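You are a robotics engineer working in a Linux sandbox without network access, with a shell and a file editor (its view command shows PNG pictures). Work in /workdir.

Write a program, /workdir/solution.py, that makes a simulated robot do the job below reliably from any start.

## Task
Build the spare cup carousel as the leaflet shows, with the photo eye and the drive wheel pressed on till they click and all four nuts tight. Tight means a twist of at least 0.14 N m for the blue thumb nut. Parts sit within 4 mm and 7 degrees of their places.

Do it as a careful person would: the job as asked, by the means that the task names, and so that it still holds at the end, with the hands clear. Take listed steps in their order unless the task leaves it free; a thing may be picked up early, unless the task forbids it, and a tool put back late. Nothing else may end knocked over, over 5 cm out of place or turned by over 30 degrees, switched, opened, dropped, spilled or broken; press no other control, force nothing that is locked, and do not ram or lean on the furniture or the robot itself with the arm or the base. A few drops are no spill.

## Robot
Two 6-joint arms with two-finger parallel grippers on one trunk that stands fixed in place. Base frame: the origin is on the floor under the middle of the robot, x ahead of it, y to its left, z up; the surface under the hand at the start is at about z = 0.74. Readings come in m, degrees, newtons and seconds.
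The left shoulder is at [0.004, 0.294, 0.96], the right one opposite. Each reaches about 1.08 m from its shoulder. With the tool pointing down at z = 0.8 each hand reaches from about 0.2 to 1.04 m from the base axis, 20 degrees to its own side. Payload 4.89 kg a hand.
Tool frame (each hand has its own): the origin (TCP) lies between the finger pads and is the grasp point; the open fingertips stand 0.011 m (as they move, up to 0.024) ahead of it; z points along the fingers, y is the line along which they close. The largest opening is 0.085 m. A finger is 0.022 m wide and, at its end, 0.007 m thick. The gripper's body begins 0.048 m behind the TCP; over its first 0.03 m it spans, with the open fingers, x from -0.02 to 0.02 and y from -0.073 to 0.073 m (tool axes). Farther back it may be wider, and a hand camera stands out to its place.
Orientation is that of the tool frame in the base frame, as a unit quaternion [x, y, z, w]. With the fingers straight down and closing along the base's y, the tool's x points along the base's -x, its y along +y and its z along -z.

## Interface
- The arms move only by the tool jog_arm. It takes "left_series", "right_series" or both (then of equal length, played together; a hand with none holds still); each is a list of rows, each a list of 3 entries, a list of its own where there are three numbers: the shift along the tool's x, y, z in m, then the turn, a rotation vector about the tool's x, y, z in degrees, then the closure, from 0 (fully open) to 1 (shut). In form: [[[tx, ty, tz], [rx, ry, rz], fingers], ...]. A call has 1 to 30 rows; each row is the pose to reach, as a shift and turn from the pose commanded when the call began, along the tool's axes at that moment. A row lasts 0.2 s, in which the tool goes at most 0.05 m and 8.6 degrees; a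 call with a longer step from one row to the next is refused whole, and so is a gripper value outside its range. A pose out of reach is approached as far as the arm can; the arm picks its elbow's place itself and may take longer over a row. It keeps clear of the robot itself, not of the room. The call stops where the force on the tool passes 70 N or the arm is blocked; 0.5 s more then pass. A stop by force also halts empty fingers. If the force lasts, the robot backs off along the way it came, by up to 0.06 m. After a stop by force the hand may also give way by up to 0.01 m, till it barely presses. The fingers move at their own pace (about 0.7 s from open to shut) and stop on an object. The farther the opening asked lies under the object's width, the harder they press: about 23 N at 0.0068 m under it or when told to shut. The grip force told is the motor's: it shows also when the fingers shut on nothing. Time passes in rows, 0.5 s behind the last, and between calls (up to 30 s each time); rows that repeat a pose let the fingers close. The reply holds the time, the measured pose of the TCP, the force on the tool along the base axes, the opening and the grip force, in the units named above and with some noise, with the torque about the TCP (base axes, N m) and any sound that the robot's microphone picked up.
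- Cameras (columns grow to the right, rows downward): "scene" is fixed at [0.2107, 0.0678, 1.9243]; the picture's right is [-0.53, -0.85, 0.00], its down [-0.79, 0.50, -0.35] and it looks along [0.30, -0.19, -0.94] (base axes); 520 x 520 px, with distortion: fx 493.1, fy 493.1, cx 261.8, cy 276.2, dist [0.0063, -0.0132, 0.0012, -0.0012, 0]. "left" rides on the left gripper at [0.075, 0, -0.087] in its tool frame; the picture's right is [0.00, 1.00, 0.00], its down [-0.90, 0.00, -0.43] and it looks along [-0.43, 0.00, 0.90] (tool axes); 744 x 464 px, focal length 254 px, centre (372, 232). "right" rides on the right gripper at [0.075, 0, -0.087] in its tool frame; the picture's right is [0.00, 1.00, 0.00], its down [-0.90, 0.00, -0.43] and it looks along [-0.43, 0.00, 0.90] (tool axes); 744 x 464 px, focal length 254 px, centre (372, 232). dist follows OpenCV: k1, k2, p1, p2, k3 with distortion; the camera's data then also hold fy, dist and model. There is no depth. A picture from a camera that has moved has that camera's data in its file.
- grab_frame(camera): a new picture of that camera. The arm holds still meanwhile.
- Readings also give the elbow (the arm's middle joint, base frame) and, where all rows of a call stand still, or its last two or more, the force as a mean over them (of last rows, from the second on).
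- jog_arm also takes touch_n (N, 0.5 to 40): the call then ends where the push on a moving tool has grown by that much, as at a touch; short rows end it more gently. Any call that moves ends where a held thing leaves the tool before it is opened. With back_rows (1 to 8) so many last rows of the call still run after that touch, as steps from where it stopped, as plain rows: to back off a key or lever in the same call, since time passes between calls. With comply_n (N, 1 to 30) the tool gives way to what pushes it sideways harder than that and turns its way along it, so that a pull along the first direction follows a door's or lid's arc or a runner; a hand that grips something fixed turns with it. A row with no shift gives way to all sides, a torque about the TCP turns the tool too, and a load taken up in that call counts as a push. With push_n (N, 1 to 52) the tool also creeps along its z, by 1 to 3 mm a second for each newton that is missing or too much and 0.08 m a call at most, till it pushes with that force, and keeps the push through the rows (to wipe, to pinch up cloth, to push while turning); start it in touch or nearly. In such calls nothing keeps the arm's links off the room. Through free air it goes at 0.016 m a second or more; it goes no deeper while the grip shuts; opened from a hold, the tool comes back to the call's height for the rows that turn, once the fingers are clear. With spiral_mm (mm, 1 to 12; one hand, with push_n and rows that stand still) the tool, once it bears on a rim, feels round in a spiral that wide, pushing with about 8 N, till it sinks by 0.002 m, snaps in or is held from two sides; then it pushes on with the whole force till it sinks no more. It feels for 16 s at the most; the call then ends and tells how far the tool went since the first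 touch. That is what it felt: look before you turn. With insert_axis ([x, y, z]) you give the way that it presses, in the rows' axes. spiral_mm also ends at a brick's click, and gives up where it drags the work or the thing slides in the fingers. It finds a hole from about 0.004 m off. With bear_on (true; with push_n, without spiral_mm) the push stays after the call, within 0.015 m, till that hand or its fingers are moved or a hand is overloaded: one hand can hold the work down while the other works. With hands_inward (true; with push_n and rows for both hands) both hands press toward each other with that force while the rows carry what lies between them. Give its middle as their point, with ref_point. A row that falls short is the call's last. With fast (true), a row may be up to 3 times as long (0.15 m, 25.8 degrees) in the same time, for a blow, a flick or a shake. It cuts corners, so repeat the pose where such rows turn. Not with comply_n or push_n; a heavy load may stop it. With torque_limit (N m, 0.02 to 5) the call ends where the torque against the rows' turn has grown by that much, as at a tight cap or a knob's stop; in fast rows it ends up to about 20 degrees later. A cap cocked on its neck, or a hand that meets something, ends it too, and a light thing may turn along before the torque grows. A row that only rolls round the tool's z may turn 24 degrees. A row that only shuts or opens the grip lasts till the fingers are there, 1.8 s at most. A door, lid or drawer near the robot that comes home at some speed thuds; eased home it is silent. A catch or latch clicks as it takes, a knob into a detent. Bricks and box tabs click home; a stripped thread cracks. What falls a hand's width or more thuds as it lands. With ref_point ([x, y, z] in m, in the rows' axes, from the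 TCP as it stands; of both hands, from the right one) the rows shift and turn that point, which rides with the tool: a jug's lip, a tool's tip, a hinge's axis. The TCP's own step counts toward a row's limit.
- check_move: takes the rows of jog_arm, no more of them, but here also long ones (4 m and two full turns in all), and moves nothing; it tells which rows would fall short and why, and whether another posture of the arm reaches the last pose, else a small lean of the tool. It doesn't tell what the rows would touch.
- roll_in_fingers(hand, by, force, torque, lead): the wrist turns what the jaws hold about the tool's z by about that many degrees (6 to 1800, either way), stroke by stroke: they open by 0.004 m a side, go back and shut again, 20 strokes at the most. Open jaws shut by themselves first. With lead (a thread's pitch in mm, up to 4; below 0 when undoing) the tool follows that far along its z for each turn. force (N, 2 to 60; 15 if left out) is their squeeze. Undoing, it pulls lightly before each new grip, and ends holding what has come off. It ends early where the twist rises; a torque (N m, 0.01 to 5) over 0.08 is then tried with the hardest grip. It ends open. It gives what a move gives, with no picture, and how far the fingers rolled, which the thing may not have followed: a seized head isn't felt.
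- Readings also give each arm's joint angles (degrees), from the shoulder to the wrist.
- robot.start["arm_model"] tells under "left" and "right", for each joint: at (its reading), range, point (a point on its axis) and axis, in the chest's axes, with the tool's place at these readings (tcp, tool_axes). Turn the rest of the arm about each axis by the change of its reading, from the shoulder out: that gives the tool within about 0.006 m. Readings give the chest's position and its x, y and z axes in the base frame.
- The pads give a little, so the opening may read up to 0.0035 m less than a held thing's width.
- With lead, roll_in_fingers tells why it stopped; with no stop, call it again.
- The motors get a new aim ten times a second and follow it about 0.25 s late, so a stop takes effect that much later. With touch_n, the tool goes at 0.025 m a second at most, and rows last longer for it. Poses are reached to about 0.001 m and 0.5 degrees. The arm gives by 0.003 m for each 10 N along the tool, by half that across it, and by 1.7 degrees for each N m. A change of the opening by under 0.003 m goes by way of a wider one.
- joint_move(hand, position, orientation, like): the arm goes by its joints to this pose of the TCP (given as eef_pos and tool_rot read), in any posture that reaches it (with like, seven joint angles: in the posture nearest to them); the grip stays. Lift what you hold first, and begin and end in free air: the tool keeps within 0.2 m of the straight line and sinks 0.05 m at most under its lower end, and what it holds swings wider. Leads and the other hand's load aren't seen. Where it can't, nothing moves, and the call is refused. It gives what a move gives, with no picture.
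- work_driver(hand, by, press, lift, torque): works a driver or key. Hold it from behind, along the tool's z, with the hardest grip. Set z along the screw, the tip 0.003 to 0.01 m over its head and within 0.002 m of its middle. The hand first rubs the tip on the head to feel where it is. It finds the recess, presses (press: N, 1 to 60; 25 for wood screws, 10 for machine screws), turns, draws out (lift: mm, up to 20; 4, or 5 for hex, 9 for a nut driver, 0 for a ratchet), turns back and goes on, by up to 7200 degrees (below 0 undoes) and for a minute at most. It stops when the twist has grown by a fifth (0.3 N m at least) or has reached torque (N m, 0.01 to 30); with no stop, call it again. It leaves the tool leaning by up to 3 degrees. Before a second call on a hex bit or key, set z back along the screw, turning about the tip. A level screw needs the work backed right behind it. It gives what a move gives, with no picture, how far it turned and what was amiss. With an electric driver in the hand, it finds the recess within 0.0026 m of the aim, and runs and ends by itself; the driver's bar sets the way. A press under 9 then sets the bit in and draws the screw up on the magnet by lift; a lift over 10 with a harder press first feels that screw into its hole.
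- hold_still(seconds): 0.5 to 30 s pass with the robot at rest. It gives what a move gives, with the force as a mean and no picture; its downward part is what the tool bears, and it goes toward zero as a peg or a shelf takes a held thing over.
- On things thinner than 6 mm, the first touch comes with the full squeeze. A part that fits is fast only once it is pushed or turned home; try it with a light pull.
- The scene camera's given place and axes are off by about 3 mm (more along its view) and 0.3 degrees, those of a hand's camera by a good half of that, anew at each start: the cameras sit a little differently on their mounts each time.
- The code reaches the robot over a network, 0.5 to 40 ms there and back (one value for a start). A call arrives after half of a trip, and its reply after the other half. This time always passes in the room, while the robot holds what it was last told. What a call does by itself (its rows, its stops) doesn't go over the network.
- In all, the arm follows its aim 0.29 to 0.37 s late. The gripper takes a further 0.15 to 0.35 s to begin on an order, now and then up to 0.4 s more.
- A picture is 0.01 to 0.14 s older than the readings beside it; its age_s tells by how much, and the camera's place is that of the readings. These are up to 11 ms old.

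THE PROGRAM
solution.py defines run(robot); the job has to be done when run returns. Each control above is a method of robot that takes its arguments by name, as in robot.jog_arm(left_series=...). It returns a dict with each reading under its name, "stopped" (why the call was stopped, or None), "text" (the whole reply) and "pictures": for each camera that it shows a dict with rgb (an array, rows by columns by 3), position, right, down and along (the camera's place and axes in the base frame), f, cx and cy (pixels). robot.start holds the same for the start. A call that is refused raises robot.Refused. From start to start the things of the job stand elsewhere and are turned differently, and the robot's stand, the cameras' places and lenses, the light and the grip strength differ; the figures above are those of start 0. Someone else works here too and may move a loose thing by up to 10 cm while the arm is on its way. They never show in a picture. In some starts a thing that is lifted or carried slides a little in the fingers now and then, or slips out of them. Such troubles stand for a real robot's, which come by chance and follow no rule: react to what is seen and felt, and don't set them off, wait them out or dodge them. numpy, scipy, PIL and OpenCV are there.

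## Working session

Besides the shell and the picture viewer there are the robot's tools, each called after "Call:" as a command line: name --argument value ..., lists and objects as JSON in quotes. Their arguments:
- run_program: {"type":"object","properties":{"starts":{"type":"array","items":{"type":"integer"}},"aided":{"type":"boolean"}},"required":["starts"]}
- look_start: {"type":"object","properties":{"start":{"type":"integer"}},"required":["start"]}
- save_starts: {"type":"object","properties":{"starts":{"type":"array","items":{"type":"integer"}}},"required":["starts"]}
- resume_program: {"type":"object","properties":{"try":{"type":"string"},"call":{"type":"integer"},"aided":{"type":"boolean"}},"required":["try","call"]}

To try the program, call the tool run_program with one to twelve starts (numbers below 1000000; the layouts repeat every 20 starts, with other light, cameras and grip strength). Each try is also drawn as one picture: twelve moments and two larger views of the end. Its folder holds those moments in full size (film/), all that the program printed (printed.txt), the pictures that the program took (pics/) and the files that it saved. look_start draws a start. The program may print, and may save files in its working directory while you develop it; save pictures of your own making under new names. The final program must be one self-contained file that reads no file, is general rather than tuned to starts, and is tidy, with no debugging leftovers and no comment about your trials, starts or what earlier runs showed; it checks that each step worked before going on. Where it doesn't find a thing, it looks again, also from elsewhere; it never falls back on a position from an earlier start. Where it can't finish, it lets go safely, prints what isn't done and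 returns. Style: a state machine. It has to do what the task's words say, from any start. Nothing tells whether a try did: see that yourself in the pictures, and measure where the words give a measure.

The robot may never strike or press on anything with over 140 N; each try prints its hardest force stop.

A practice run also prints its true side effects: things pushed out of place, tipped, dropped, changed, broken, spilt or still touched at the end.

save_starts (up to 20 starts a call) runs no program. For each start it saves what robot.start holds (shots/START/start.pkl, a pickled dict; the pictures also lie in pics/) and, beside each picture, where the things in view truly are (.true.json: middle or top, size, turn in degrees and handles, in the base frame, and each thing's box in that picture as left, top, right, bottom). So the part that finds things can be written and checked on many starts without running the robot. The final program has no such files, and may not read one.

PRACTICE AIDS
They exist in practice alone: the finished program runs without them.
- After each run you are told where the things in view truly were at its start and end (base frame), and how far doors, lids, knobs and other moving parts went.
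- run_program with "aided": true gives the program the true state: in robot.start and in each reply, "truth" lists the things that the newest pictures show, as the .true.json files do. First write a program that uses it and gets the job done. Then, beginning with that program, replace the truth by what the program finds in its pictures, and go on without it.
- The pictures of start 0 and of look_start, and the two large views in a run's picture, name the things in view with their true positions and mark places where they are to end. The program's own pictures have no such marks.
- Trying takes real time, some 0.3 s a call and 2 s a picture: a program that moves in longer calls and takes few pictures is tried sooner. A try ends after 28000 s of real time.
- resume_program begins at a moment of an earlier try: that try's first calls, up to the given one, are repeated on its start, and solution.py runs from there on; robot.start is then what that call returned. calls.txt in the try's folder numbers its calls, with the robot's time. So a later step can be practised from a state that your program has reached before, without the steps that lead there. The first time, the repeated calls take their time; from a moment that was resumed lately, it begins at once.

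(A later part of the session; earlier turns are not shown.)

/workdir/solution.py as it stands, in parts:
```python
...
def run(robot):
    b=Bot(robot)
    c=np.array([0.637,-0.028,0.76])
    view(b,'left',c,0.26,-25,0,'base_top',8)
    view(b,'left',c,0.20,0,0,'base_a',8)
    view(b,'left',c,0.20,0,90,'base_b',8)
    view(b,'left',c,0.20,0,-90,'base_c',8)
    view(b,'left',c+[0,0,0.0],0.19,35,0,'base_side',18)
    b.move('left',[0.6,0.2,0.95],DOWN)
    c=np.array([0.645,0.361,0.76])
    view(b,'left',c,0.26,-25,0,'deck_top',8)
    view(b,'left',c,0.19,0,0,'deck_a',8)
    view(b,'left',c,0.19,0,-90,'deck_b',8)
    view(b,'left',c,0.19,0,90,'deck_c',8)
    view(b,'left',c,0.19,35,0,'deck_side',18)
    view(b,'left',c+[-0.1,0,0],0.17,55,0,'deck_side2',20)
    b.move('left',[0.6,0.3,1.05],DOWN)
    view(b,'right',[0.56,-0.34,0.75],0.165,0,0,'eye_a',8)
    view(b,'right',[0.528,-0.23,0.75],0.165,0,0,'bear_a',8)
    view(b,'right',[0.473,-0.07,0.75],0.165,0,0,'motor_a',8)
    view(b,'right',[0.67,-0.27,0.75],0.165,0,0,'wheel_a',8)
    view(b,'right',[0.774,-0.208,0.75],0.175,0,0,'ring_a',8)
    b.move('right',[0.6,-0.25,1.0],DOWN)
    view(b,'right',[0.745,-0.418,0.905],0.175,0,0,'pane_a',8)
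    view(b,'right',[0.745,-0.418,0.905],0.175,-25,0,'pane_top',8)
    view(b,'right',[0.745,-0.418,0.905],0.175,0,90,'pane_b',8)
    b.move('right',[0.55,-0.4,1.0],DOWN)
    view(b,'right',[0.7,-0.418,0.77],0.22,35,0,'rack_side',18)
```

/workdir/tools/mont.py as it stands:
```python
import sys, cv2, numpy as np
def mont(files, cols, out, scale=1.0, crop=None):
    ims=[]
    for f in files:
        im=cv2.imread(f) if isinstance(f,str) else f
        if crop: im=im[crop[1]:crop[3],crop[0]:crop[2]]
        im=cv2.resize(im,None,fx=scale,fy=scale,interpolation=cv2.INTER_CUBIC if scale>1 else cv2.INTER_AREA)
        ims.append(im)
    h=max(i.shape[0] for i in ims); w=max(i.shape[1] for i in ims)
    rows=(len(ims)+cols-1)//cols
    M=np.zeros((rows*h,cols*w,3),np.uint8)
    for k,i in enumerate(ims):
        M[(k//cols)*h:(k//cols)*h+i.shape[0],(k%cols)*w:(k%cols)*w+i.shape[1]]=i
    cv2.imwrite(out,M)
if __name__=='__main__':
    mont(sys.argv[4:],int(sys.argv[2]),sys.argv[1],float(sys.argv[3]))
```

View /workdir/view/a.png

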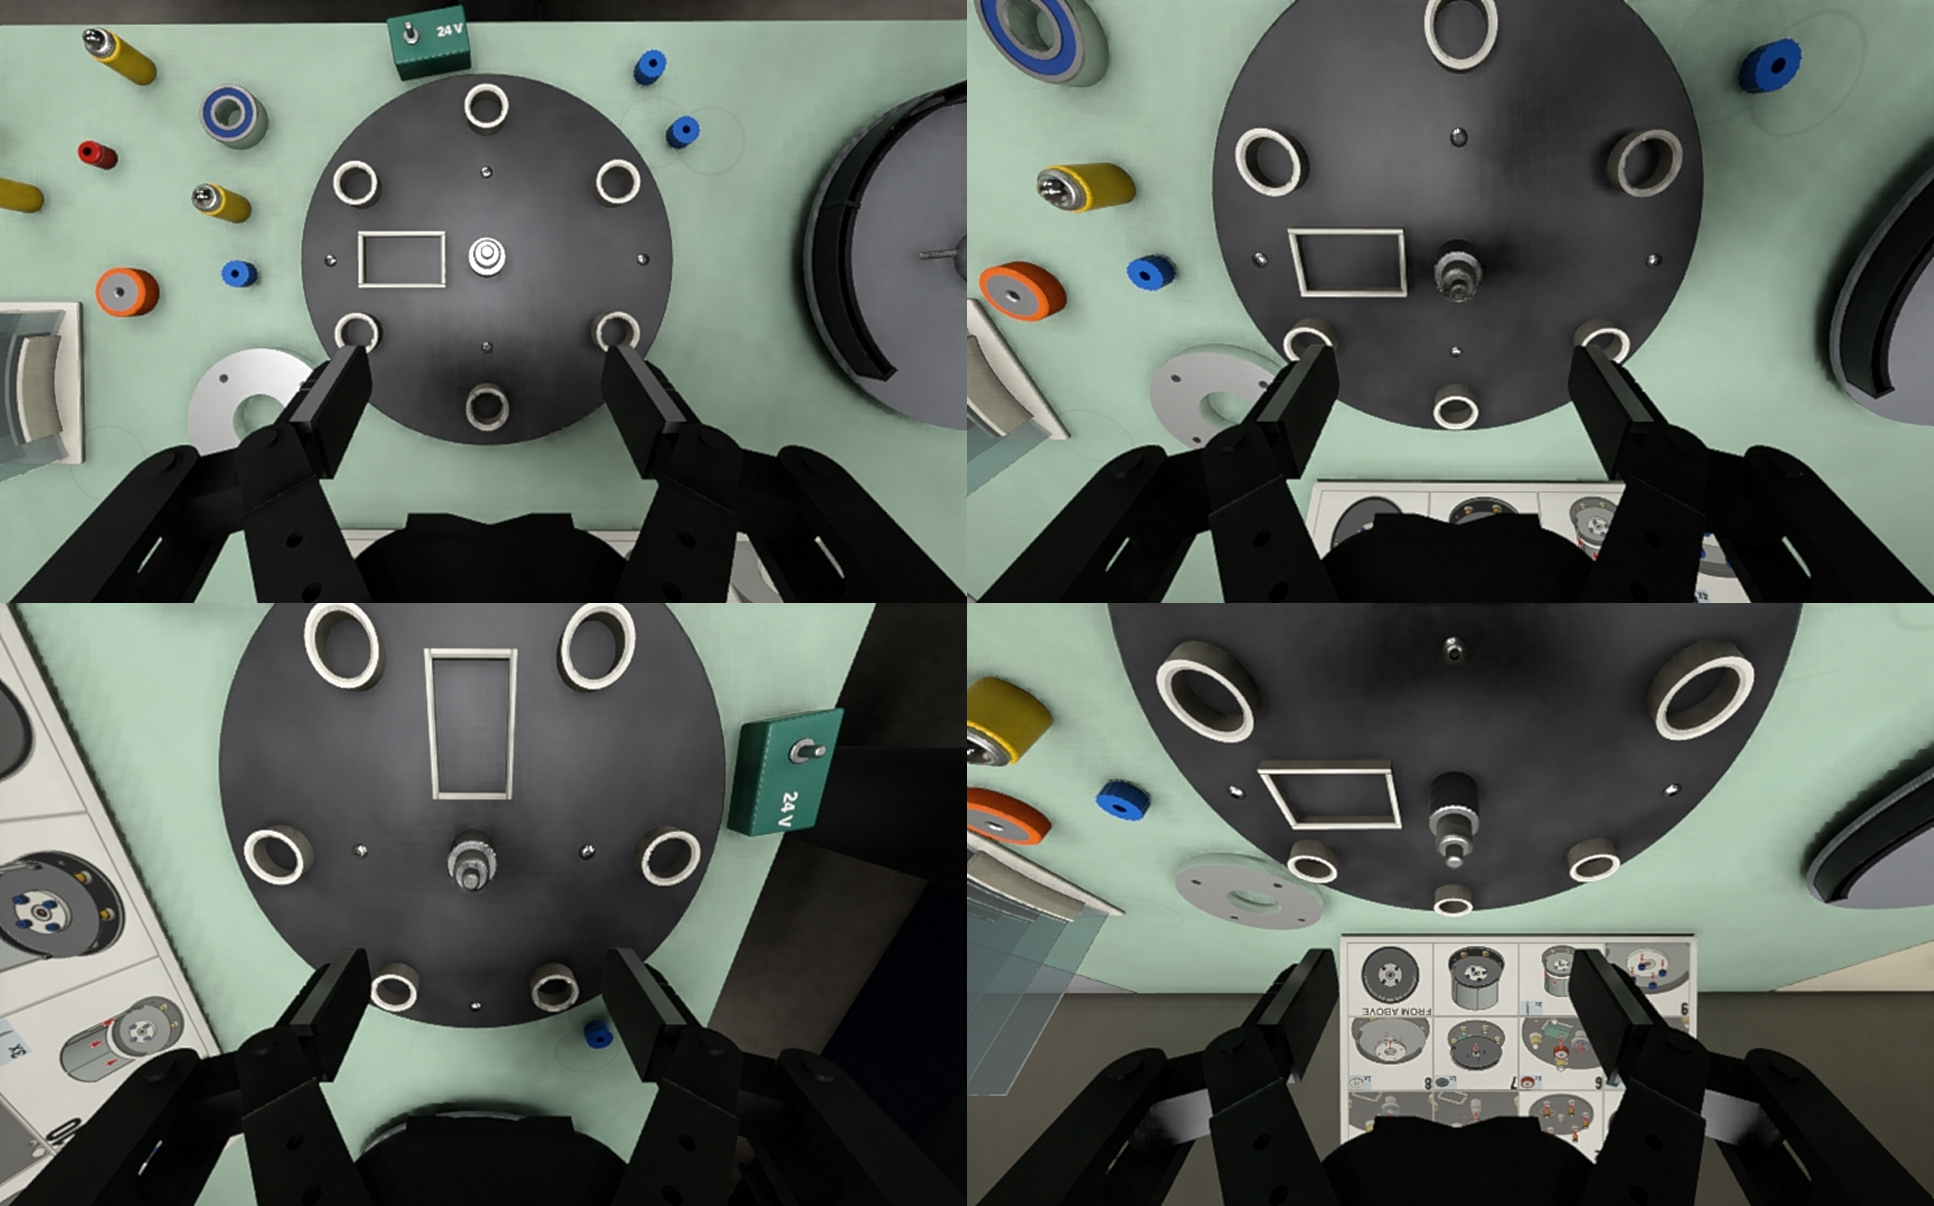

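View /workdir/view/b.png

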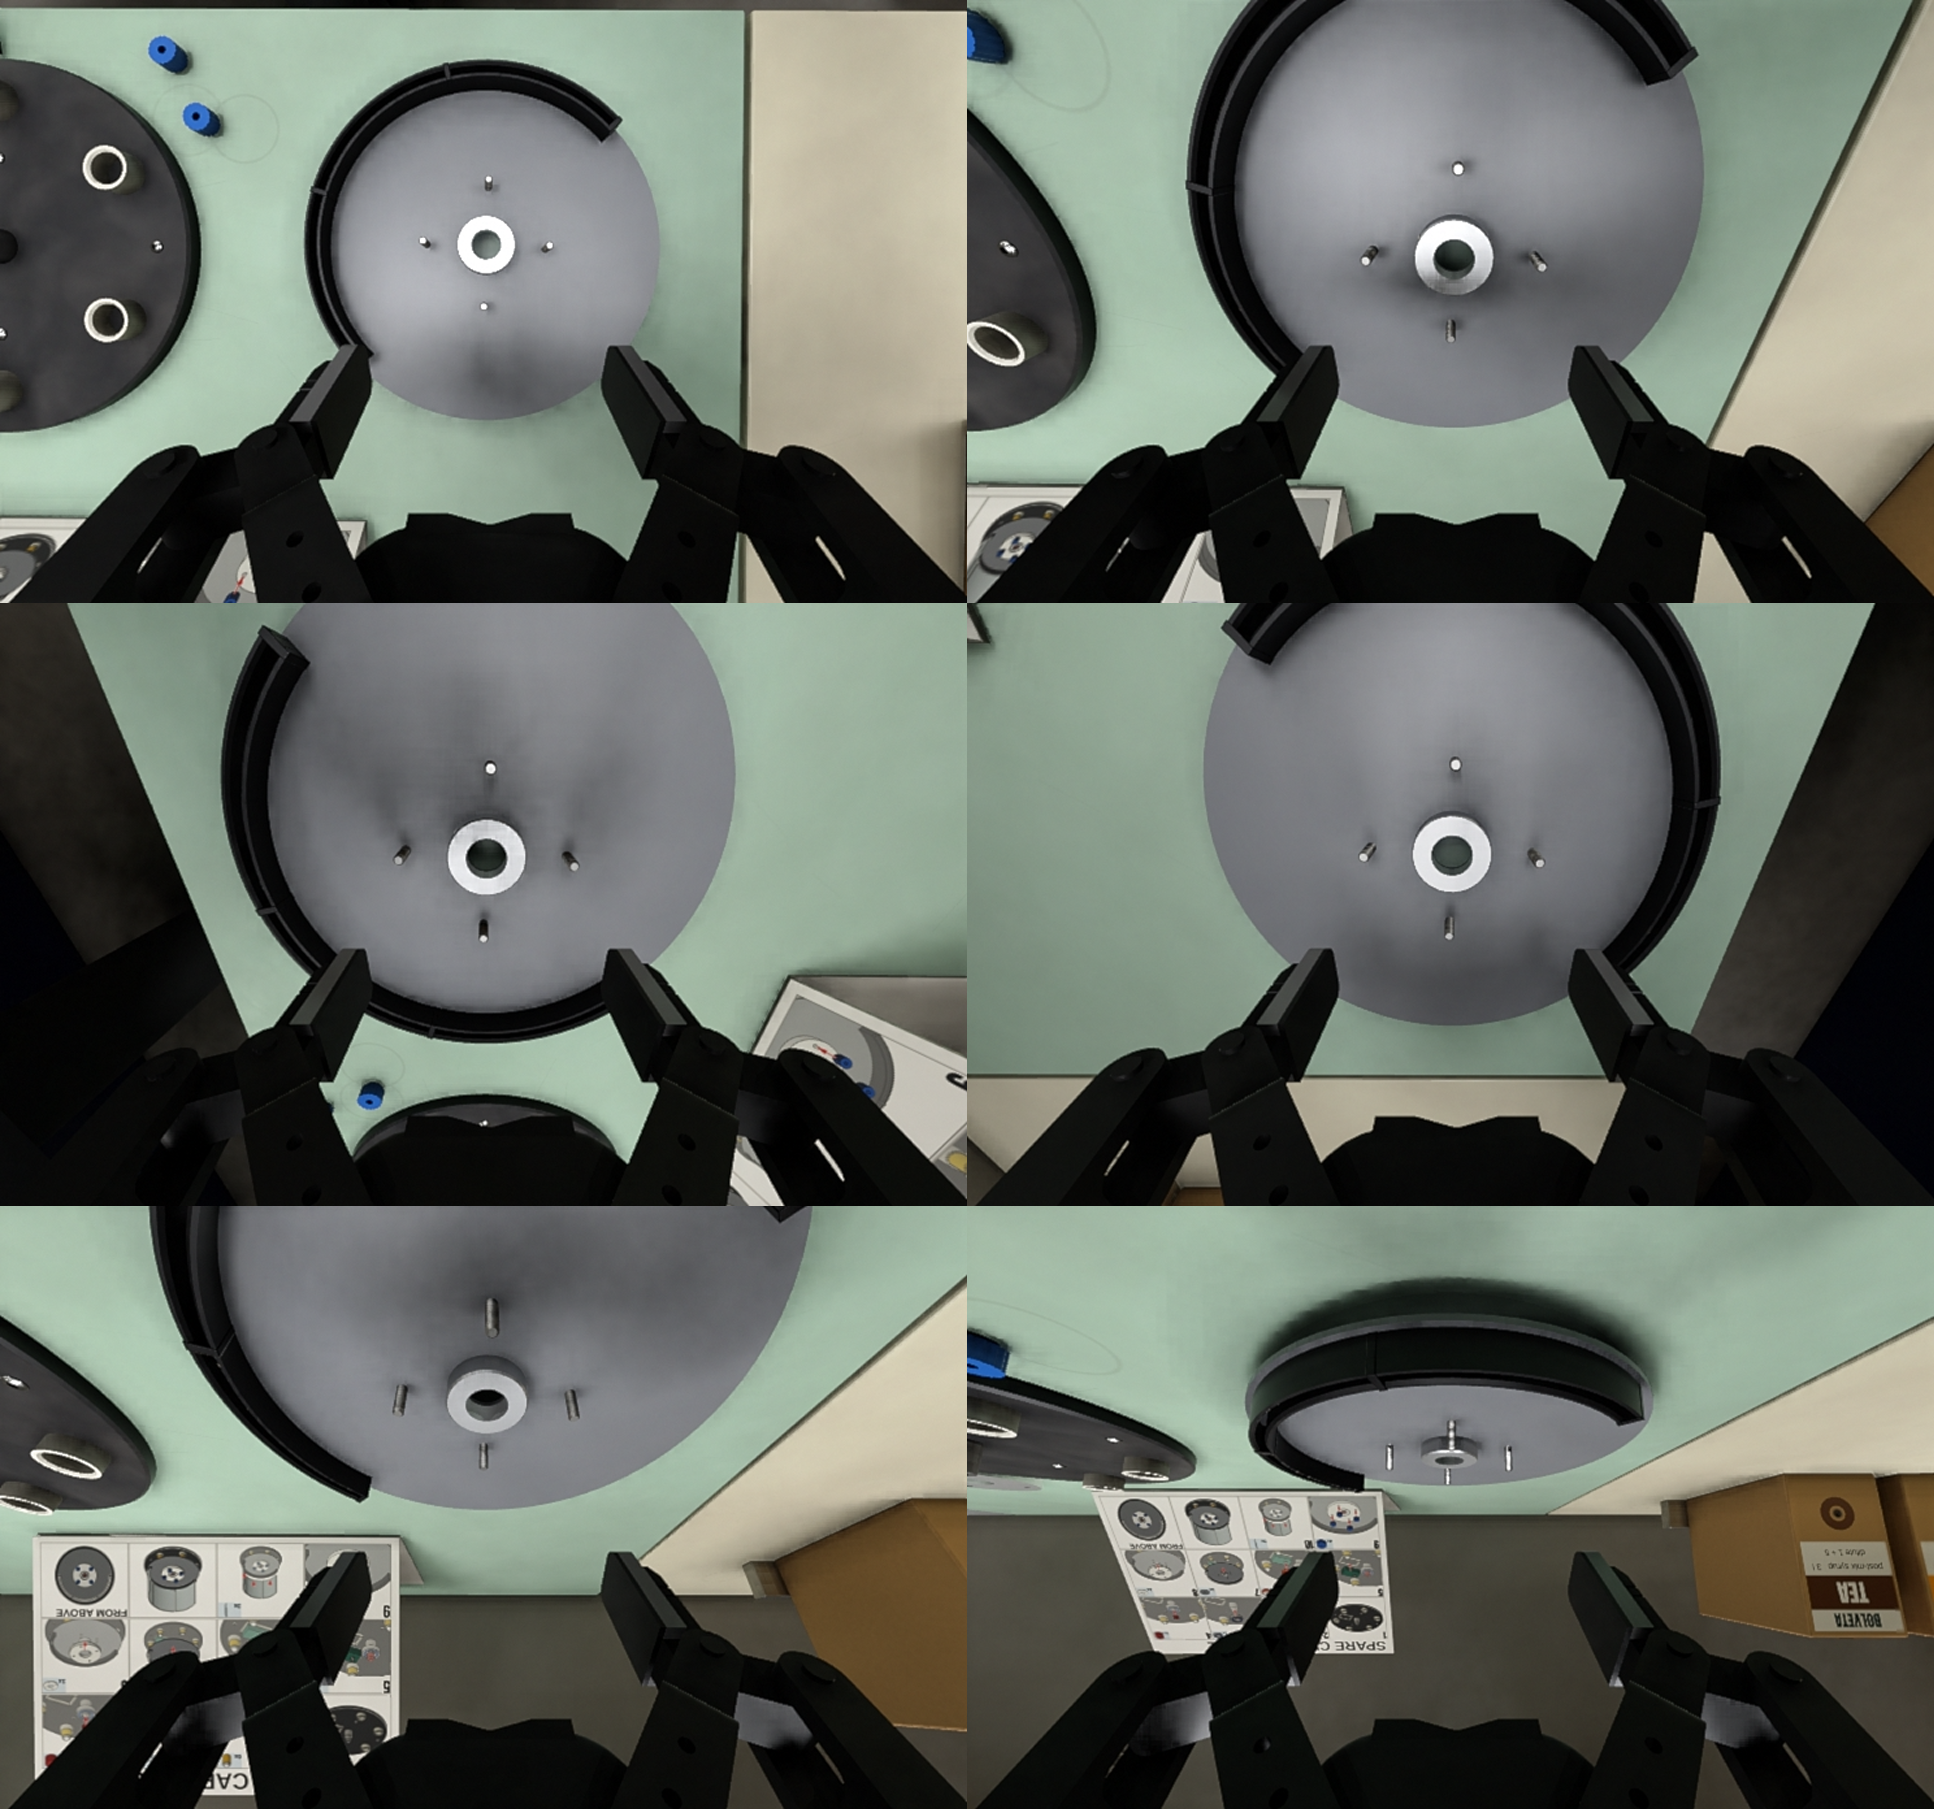

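View /workdir/view/c.png

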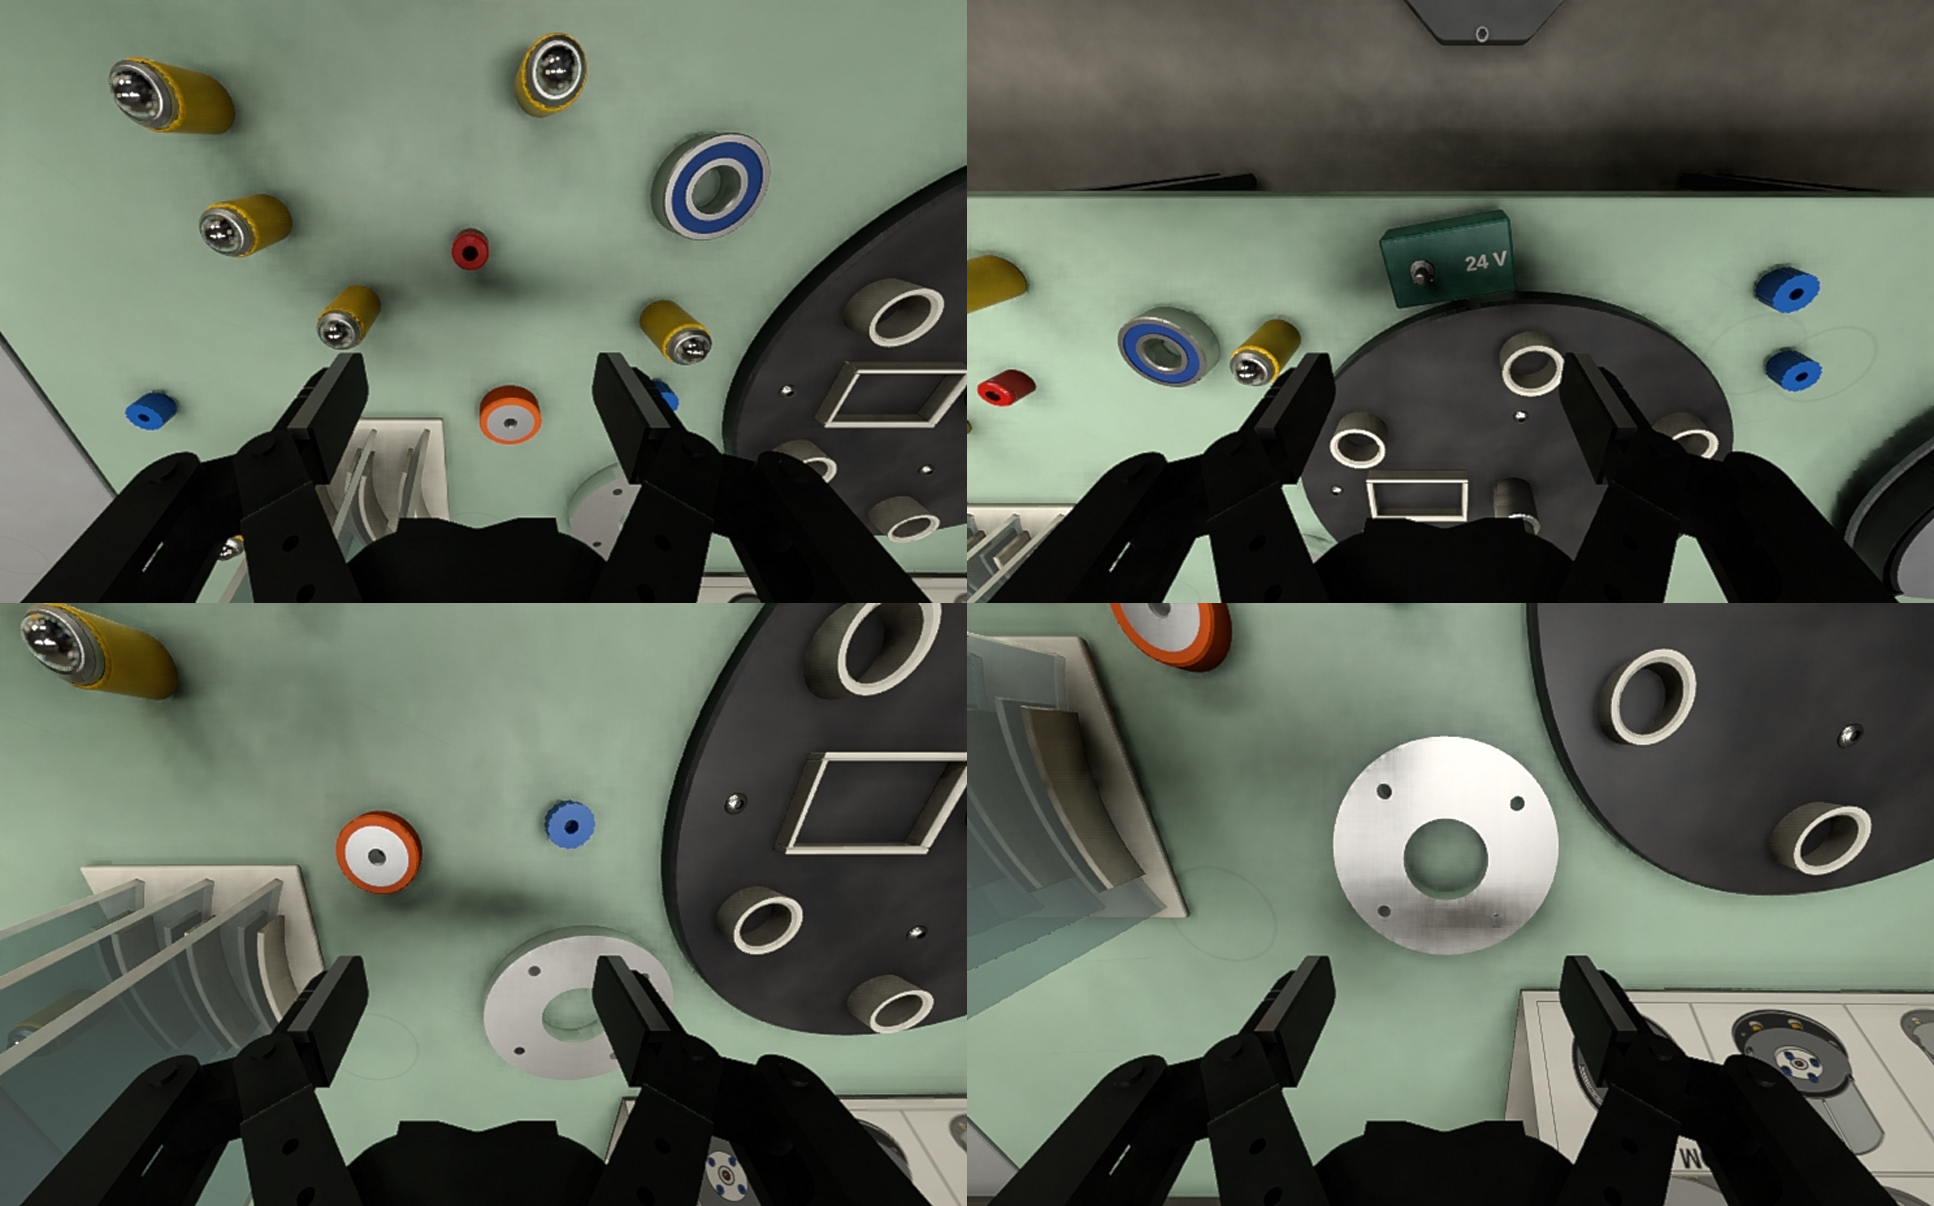

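View /workdir/view/d.png

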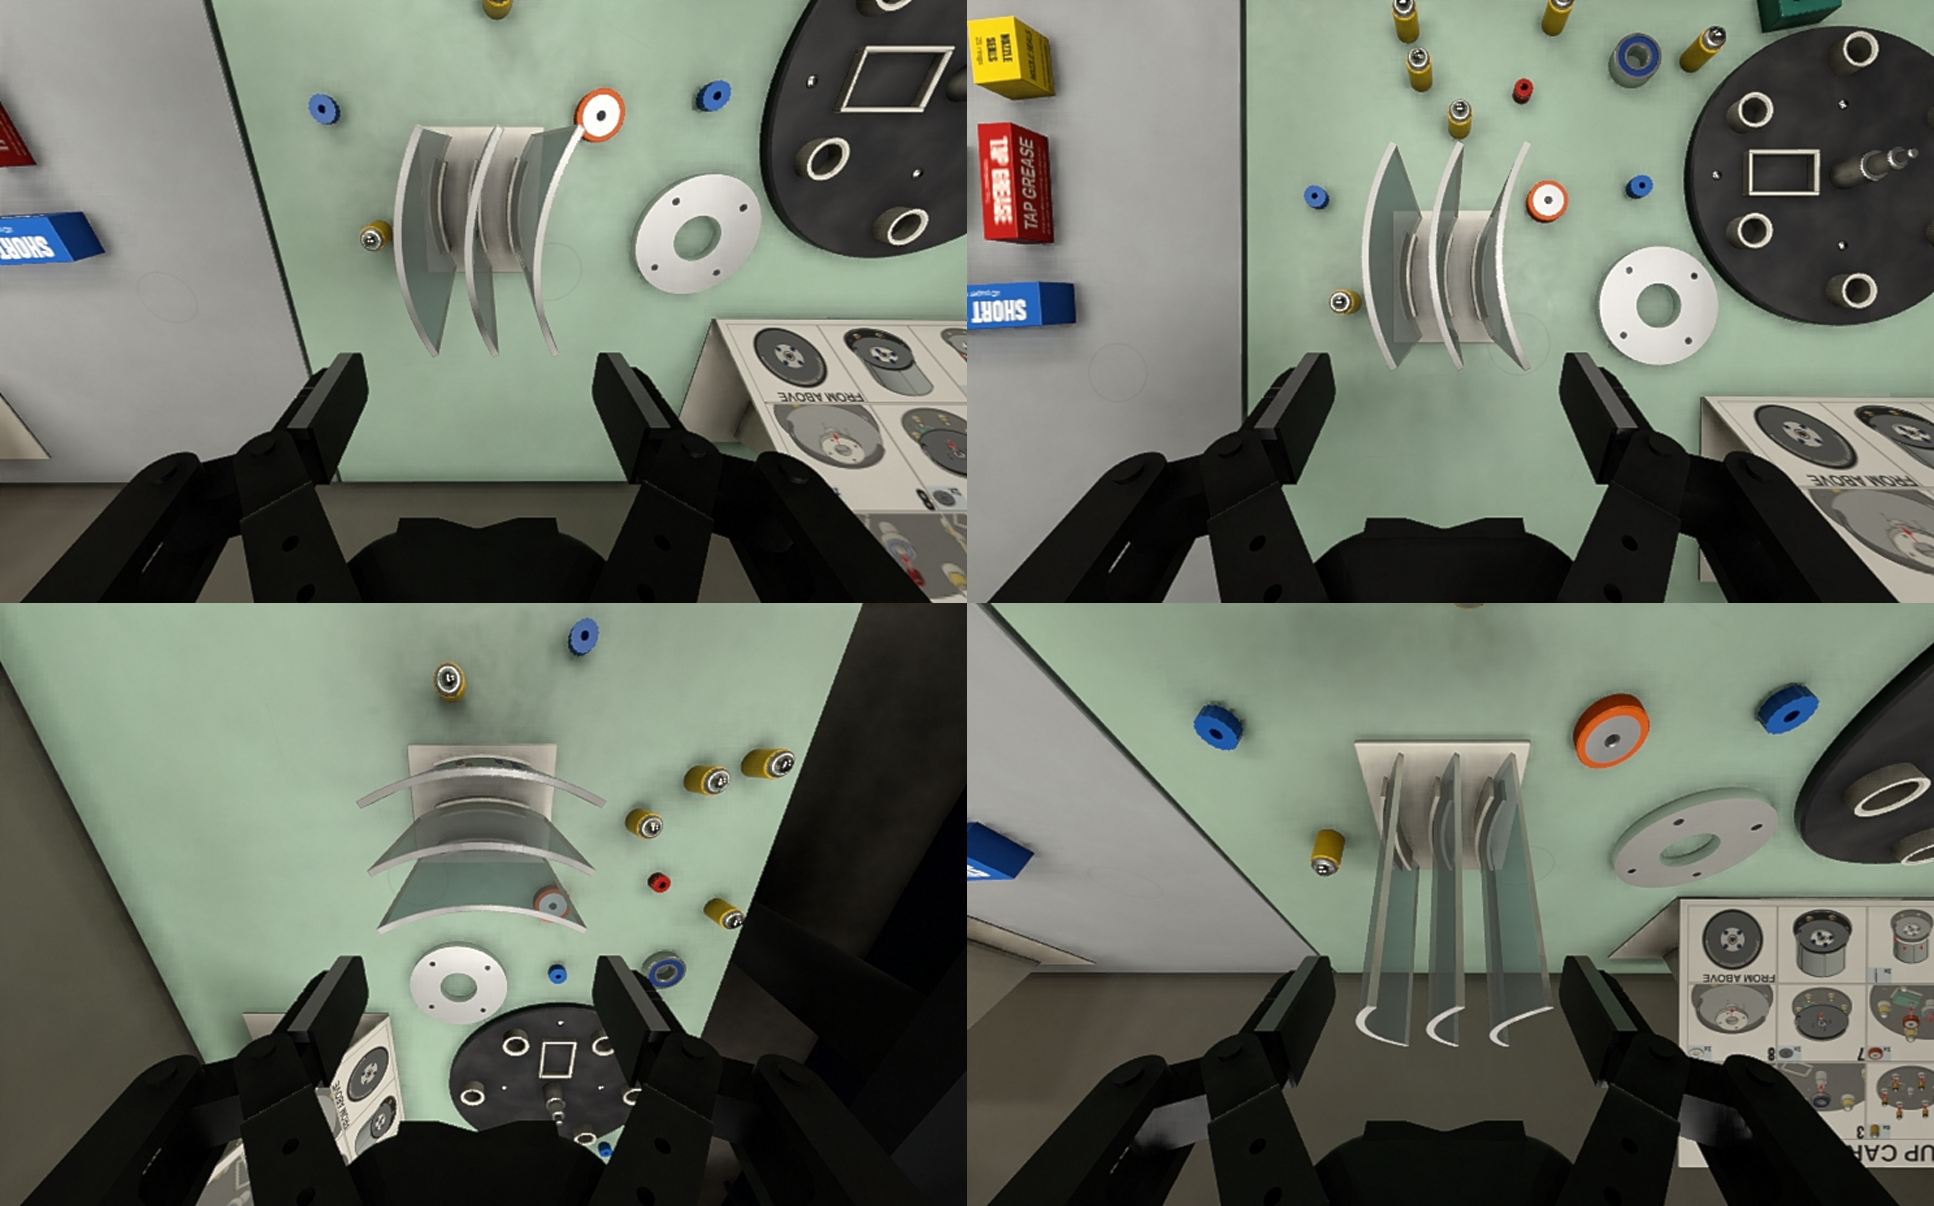

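```bash
cd /workdir; cat > tools/geo.py <<'E'
import numpy as np, cv2, pickle
from scipy.spatial.transform import Rotation as Rot
from scipy.optimize import least_squares
from scipy.ndimage import map_coordinates
def load(p): return pickle.load(open(p+'.pkl','rb'))
def proj(p,P,cal=np.zeros(7)):
    A=np.array([p['right'],p['down'],p['along']]).T
    X=(P-p['position'])@A
    X=(X-cal[:3])@Rot.from_rotvec(cal[3:6]).as_matrix()
    f=p['f']*(1+(cal[6] if len(cal)>6 else 0))
    return np.stack([f*X[...,0]/X[...,2]+p['cx']-.5,f*X[...,1]/X[...,2]+p['cy']-.5],-1)
def back(p,uv,z,cal=np.zeros(7)):
    A=np.array([p['right'],p['down'],p['along']]).T
    o=p['position']+A@cal[:3]; A=A@Rot.from_rotvec(cal[3:6]).as_matrix()
    d=A@np.array([(uv[0]-p['cx']+.5)/p['f'],(uv[1]-p['cy']+.5)/p['f'],1])
    return o+d*(z-o[2])/d[2]
def circ(c,r,z,n=40,a0=0,a1=360):
    a=np.radians(np.linspace(a0,a1,n,endpoint=False)); N=np.stack([np.cos(a),np.sin(a),0*a],1)
    return np.array([c[0],c[1],z])+r*N, np.stack([-N[:,1],N[:,0],0*a],1), N
def edges(img,uv,n,rng,pol):
    t=np.arange(-rng-1,rng+1.01,0.25)
    S=uv[:,None]+t[None,:,None]*n[:,None]
    v=map_coordinates(img,[S[...,1],S[...,0]],order=1,mode='nearest')
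    g=(v[:,4:]-v[:,:-4]); g=np.abs(g) if pol==0 else g*pol; t=t[2:-2]
    from scipy.ndimage import gaussian_filter1d
    g=gaussian_filter1d(g,1.5,axis=1)
    k=g[:,1:-1].argmax(1)+1; i=np.arange(len(k))
    a,b,c=g[i,k-1],g[i,k],g[i,k+1]
    off=t[k]+0.25*np.clip(0.5*(a-c)/(a-2*b+c-1e-9),-1,1)
    ok=(uv[:,0]>3)&(uv[:,0]<740)&(uv[:,1]>3)&(uv[:,1]<460)&(k>1)&(k<len(t)-2)
    return off,b*ok,v.min(1)
def grip_mask(p):
    m=(p['rgb'].max(2)<32).astype(np.uint8); m[:260]=0
    m=cv2.morphologyEx(m,cv2.MORPH_OPEN,np.ones((5,5)))
    for poly in ([(255,262),(290,262),(290,300),(262,372),(200,372),(205,325)],):
        q=np.array(poly); cv2.fillPoly(m,[q],1); q=q.copy(); q[:,0]=746-q[:,0]; cv2.fillPoly(m,[q],1)
    return cv2.dilate(m,np.ones((11,11)))>0
def fit(pics,model,x0,free,rngs=(6,4,2,1.5,1.5),thr=12,draw=None,cal0=None):
    x=dict(x0)
    for k in range(7): x.setdefault(f'c{k}',0. if cal0 is None else cal0[k])
    G=[p['rgb'].astype(np.float32).mean(2) for p in pics]; M=[grip_mask(p) for p in pics]
    cal=lambda x:np.array([x[f'c{k}'] for k in range(7)])
    for rng in rngs:
        obs=[]
        for ip,p in enumerate(pics):
            for ic,cv in enumerate(model(x,p)):
                P,T,N,pol=cv[:4]; img=cv[4](p) if len(cv)>4 and cv[4] else G[ip]
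                uv=proj(p,P,cal(x)); t=proj(p,P+1e-4*T,cal(x))-uv; t/=np.linalg.norm(t,axis=1)[:,None]
                n=np.stack([t[:,1],-t[:,0]],1); n*=np.sign(((proj(p,P+1e-4*N,cal(x))-uv)*n).sum(1))[:,None]
                off,s,_=edges(img,uv,n,rng,pol)
                ok=(s>thr)&~M[ip][np.clip(uv[:,1].astype(int),0,463),np.clip(uv[:,0].astype(int),0,743)]
                if len(cv)>5: ok&=cv[5]
                obs.append((ip,ic,ok,(uv+off[:,None]*n)[ok],n[ok]))
        def res(v):
            y=dict(x); y.update(zip(free,v)); ms=[model(y,p) for p in pics]
            return np.concatenate([((proj(pics[ip],ms[ip][ic][0][ok],cal(y))-e)*n).sum(1) for ip,ic,ok,e,n in obs])
        s=least_squares(res,[x[k] for k in free],loss='soft_l1',f_scale=0.3,x_scale=1e-3)
        x.update(zip(free,s.x))
    r=res(s.x); sd=np.sqrt(np.diag(np.linalg.pinv(s.jac.T@s.jac)))*0.3
    print('n',len(r),'mad',np.median(np.abs(r)).round(3),' '.join(f'{k}={x[k]*1000:.2f}±{e*1000:.2f}' for k,e in zip(free,sd)))
    return x
def overlay(p,curves,cal,box,s=4):
    im=cv2.resize(p['rgb'][box[1]:box[3],box[0]:box[2],::-1],None,fx=s,fy=s,interpolation=cv2.INTER_CUBIC)
    for cv in curves:
        for u in proj(p,cv[0],cal):
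            cv2.circle(im,(int((u[0]-box[0]+.5)*s),int((u[1]-box[1]+.5)*s)),1,(0,0,255),-1)
    return im
E
cat > /tmp/m1.py <<'E'
import sys; sys.path.insert(0,'tools')
from geo import *
from mont import mont
D='runs/004_start0/'
pics=[load(D+n) for n in ['base_top','base_a','base_b','base_c','base_side']]
for uv in [(487,106),(618,182),(355,183),(487,408)]: print(back(pics[0],np.array(uv)/1.3,0.762))
def model(x,p):
    out=[]
    for k in range(6):
        a=x['yaw']+k*np.pi/3; c=np.array([x['x']+x['R']*np.cos(a),x['y']+x['R']*np.sin(a)])
        out.append(circ(c,x['ro'],x['z'],30)+(-1,))
        out.append(circ(c,x['ri'],x['z']-x['dz'],30)+(1,))
    P,T,N=circ([x['x'],x['y']],x['Rp'],x['zp'],120)
    out.append((P,T,N,1,None,((p['position']-P)*N).sum(1)<-0.01))
    return out
x=dict(x=0.644,y=-0.026,yaw=0,R=0.118,ro=0.017,ri=0.0125,z=0.762,dz=0.001,Rp=0.15,zp=0.75)
x=fit(pics,model,x,['x','y','yaw','R','z','Rp'],rngs=(10,6,4))
x=fit(pics,model,x,list(k for k in x if k!='c6'),rngs=(4,3,2,1.5,1.5))
x=fit(pics,model,x,list(k for k in x),rngs=(1.5,1.5))
pickle.dump(x,open('/tmp/x1.pkl','wb'))
E
python3 /tmp/m1.py
```

```text
[ 0.52469195 -0.02404893  0.762     ]
[0.58360402 0.07662553 0.762     ]
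[ 0.58339591 -0.12617068  0.762     ]
[ 0.7576814  -0.02492294  0.762     ]
n 1666 mad 1.361 x=643.98±0.02 y=-26.43±0.03 yaw=-2.58±0.23 R=118.60±0.04 z=760.45±0.07 Rp=149.84±0.05
n 1713 mad 0.167 x=644.75±0.01 y=-26.35±0.01 yaw=-0.30±0.28 R=114.65±0.10 ro=16.33±0.02 ri=12.35±0.02 z=766.46±0.06 dz=1.46±0.03 Rp=149.41±0.13 zp=750.45±0.10 c0=-1.03±0.05 c1=1.82±0.06 c2=0.73±0.14 c3=-3.93±0.22 c4=-0.68±0.20 c5=-0.27±0.26
n 1713 mad 0.167 x=644.75±0.01 y=-26.35±0.01 yaw=-0.29±0.28 R=114.63±0.10 ro=16.33±0.02 ri=12.35±0.02 z=766.45±0.06 dz=1.46±0.03 Rp=149.38±0.14 zp=750.44±0.10 c0=-1.03±0.05 c1=1.80±0.06 c2=0.72±0.14 c3=-3.99±0.23 c4=-0.68±0.20 c5=-0.27±0.26 c6=0.34±0.47
```

```bash
cd /workdir; cat > /tmp/m2.py <<'E'
import sys; sys.path.insert(0,'tools')
from geo import *
from mont import mont
D='runs/004_start0/'
x=pickle.load(open('/tmp/x1.pkl','rb')); cal=np.array([x[f'c{k}'] for k in range(7)])
def ortho(p,o,a,b,ra,rb,s=8000,grid=0.005,gam=0.7):
    A,B=np.meshgrid(np.arange(ra[0],ra[1],1/s),np.arange(rb[1],rb[0],-1/s))
    P=np.array(o)+A[...,None]*np.array(a)+B[...,None]*np.array(b)
    uv=proj(p,P,cal).astype(np.float32)
    im=cv2.remap(p['rgb'][:,:,::-1],uv[...,0],uv[...,1],cv2.INTER_CUBIC)
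    im=(255*(im/255.)**gam).astype(np.uint8)
    for v in np.arange(np.ceil(ra[0]/grid)*grid,ra[1],grid):
        u=int((v-ra[0])*s); im[::6,min(u,im.shape[1]-1)]=(0,0,255); cv2.putText(im,f'{v*1000:.0f}',(u-8,12),0,0.4,(0,255,255))
    for v in np.arange(np.ceil(rb[0]/grid)*grid,rb[1],grid):
        u=int((rb[1]-v)*s); im[min(u,im.shape[0]-1),::6]=(0,0,255); cv2.putText(im,f'{v*1000:.0f}',(0,u+4),0,0.4,(0,255,255))
    return im
if __name__=='__main__':
    o=[x['x'],x['y'],0]
    ims=[ortho(load(D+'base_side'),o,[0,1,0],[0,0,1],(-0.025,0.025),(0.735,0.82)),
     ortho(load(D+'base_top'),o+np.array([0,0,0.756]),[0,1,0],[1,0,0],(-0.11,0.02),(-0.035,0.035)),
     ]
    p=load(D+'deck_side2'); 
    ims2=[ortho(p,[0.645,0.361,0],[0,1,0],[0,0,1],(-0.06,0.06),(0.735,0.79)),ortho(load(D+'base_side'),[x['x'],x['y']+0.0,0.766],[0,1,0],[1,0,0],(0.075,0.125),(-0.085,-0.03))]
    top=np.hstack([cv2.copyMakeBorder(i,0,700-i.shape[0],0,0,0) for i in ims]); bot=np.hstack([cv2.copyMakeBorder(i,0,460-i.shape[0],0,0,0) for i in ims2])
    cv2.imwrite('view/a.png',np.vstack([top,cv2.copyMakeBorder(bot,0,0,0,top.shape[1]-bot.shape[1],0)]))
E
python3 /tmp/m2.py
```

```text
(no output)
```

View /workdir/view/a.png

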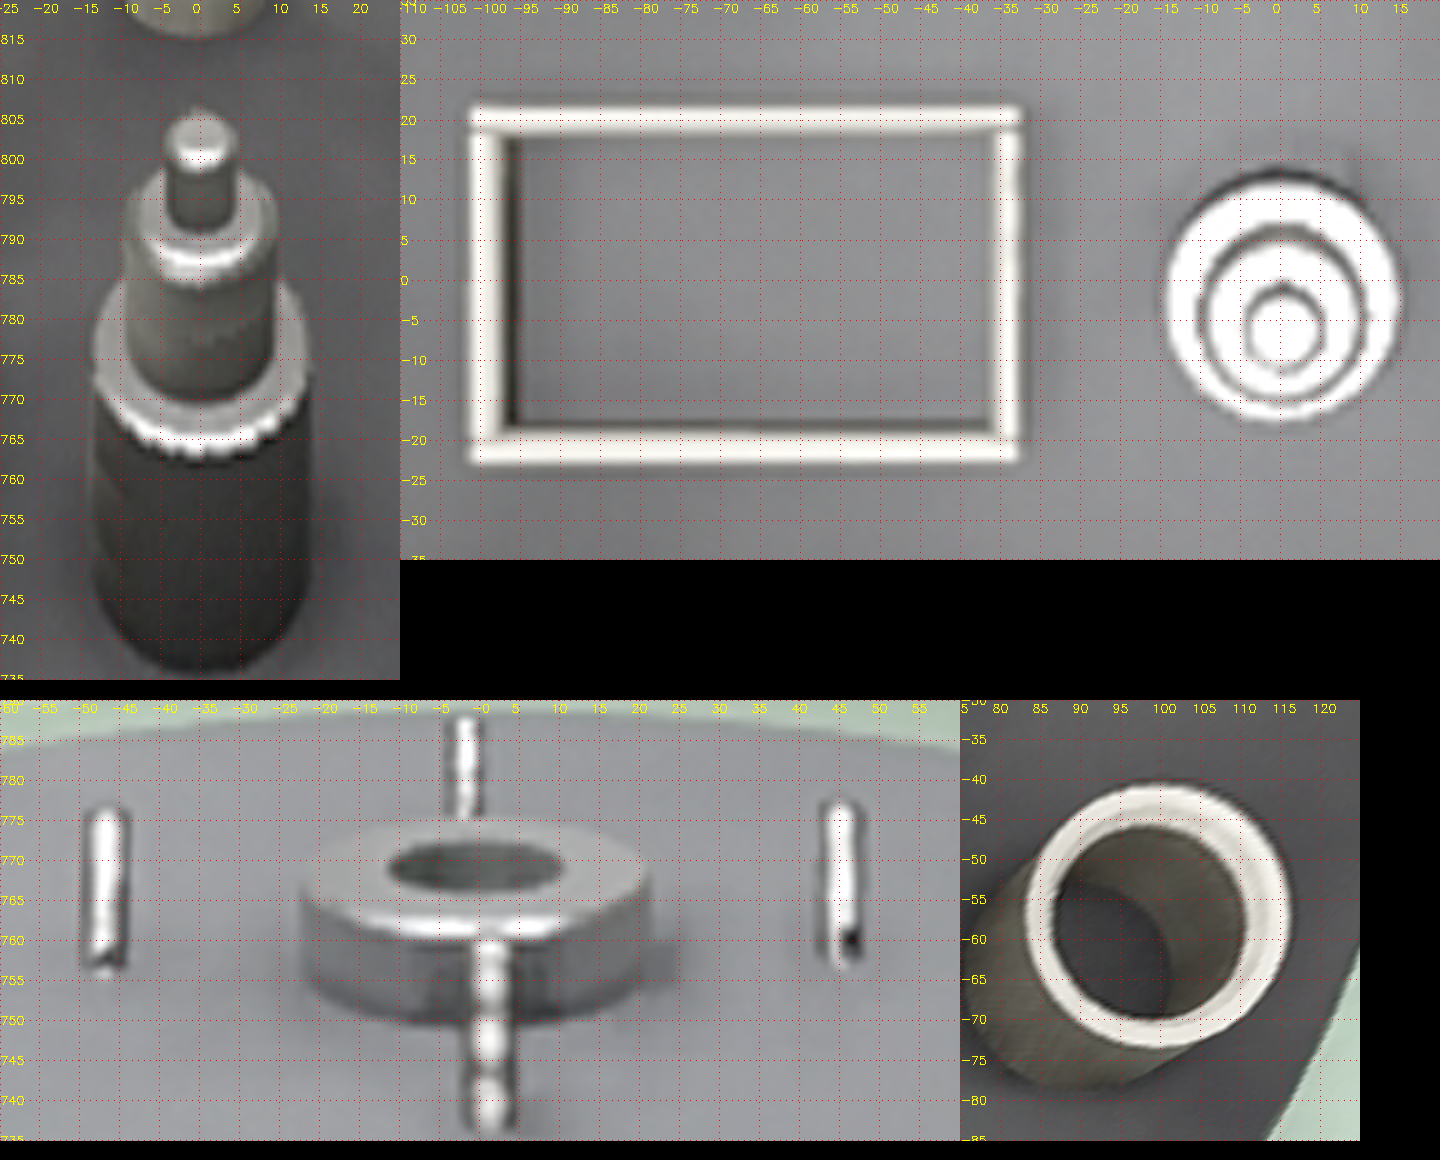

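```bash
cd /workdir; cat > /tmp/m3.py <<'E'
import sys; sys.path.insert(0,'tools')
from geo import *
from mont import mont
D='runs/004_start0/'
xb=pickle.load(open('/tmp/x1.pkl','rb')); cal=np.array([xb[f'c{k}'] for k in range(7)])
def line(a,b,n=20):
    a,b=np.array(a,float),np.array(b,float); s=np.linspace(0.1,0.9,n)[:,None]; t=(b-a)/np.linalg.norm(b-a)
    return a+s*(b-a),np.tile(t,(n,1)),np.tile([t[1],-t[0],0],(n,1))
pics=[load(D+n) for n in ['base_top','base_a','base_b','base_c','base_side']]
def frame(x,p):
    c=np.array([xb['x']+x['fx'],xb['y']+x['fy'],x['z']]); out=[]
    C=[c+[sx*x['w'],sy*x['l'],0] for sx,sy in[(1,-1),(1,1),(-1,1),(-1,-1)]]
    for k in range(4): out.append(line(C[k],C[(k+1)%4])+(-1,))
    return out
fit(pics,frame,dict(fx=0,fy=-0.066,z=0.758,w=0.022,l=0.034),['fx','fy','z','w','l'],rngs=(3,2,1.5),cal0=cal)
pics=[load(D+n) for n in ['deck_top','deck_a','deck_b','deck_c','deck_side']]
def deck(x,p):
    c=[x['x'],x['y']]; yaw=np.degrees(x['yaw'])
    out=[circ(c,x['rb'],x['zb'])+(-1,),circ(c,x['rh'],x['zb'])+(1,)]
    P,T,N=circ(c,x['R'],x['zt'],60,yaw-175,yaw-5); out.append((P,T,N,0,None,((p['position']-P)*N).sum(1)<-0.01))
    P,T,N=circ(c,x['ri'],x['zt'],60,yaw+5,yaw+175); out.append((P,T,N,-1,None,((p['position']-P)*N).sum(1)<-0.01))
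    for k in range(4):
        a=x['sy']+np.pi/4+k*np.pi/2
        out.append(circ([c[0]+x['rs']*np.cos(a),c[1]+x['rs']*np.sin(a)],x['sr'],x['zs'],12)+(-1,))
    return out
x=dict(x=0.645,y=0.361,yaw=np.radians(133),sy=np.radians(133),rb=0.022,zb=0.769,rh=0.011,R=0.136,zt=0.757,ri=0.119,rs=0.046,sr=0.0025,zs=0.777)
x=fit(pics,deck,x,[k for k in x if k!='yaw'],rngs=(4,3,2,1.5),cal0=cal); print(np.degrees(x['sy']))
pickle.dump(x,open('/tmp/xd.pkl','wb'))
sys.path.insert(0,'/tmp')
from m2 import ortho
ims=[]
p=load(D+'deck_a'); 
for n,ang in(('deck_a',133+120),('deck_c',133+60),('deck_c',133+0),('deck_top',133+120)):
    a=np.radians(ang); r=np.array([np.cos(a),np.sin(a),0]); t=np.array([-r[1],r[0],0])
    ims.append(ortho(load(D+n),[x['x'],x['y'],0.777],r,t,(0.105,0.145),(-0.03,0.03),s=11000,gam=0.45))
cv2.imwrite('view/a.png',np.hstack(ims))
E
python3 /tmp/m3.py
```

```text
n 400 mad 0.129 fx=-0.05±0.02 fy=-65.77±0.02 z=760.46±0.05 w=21.71±0.02 l=33.66±0.02
n 1007 mad 0.16 x=645.08±0.02 y=360.61±0.01 sy=2320.57±0.57 rb=21.10±0.02 zb=769.27±0.05 rh=11.16±0.02 R=135.60±0.06 zt=757.29±0.07 ri=121.31±0.05 rs=45.96±0.03 sr=2.03±0.02 zs=776.51±0.07
132.9586783499882
```

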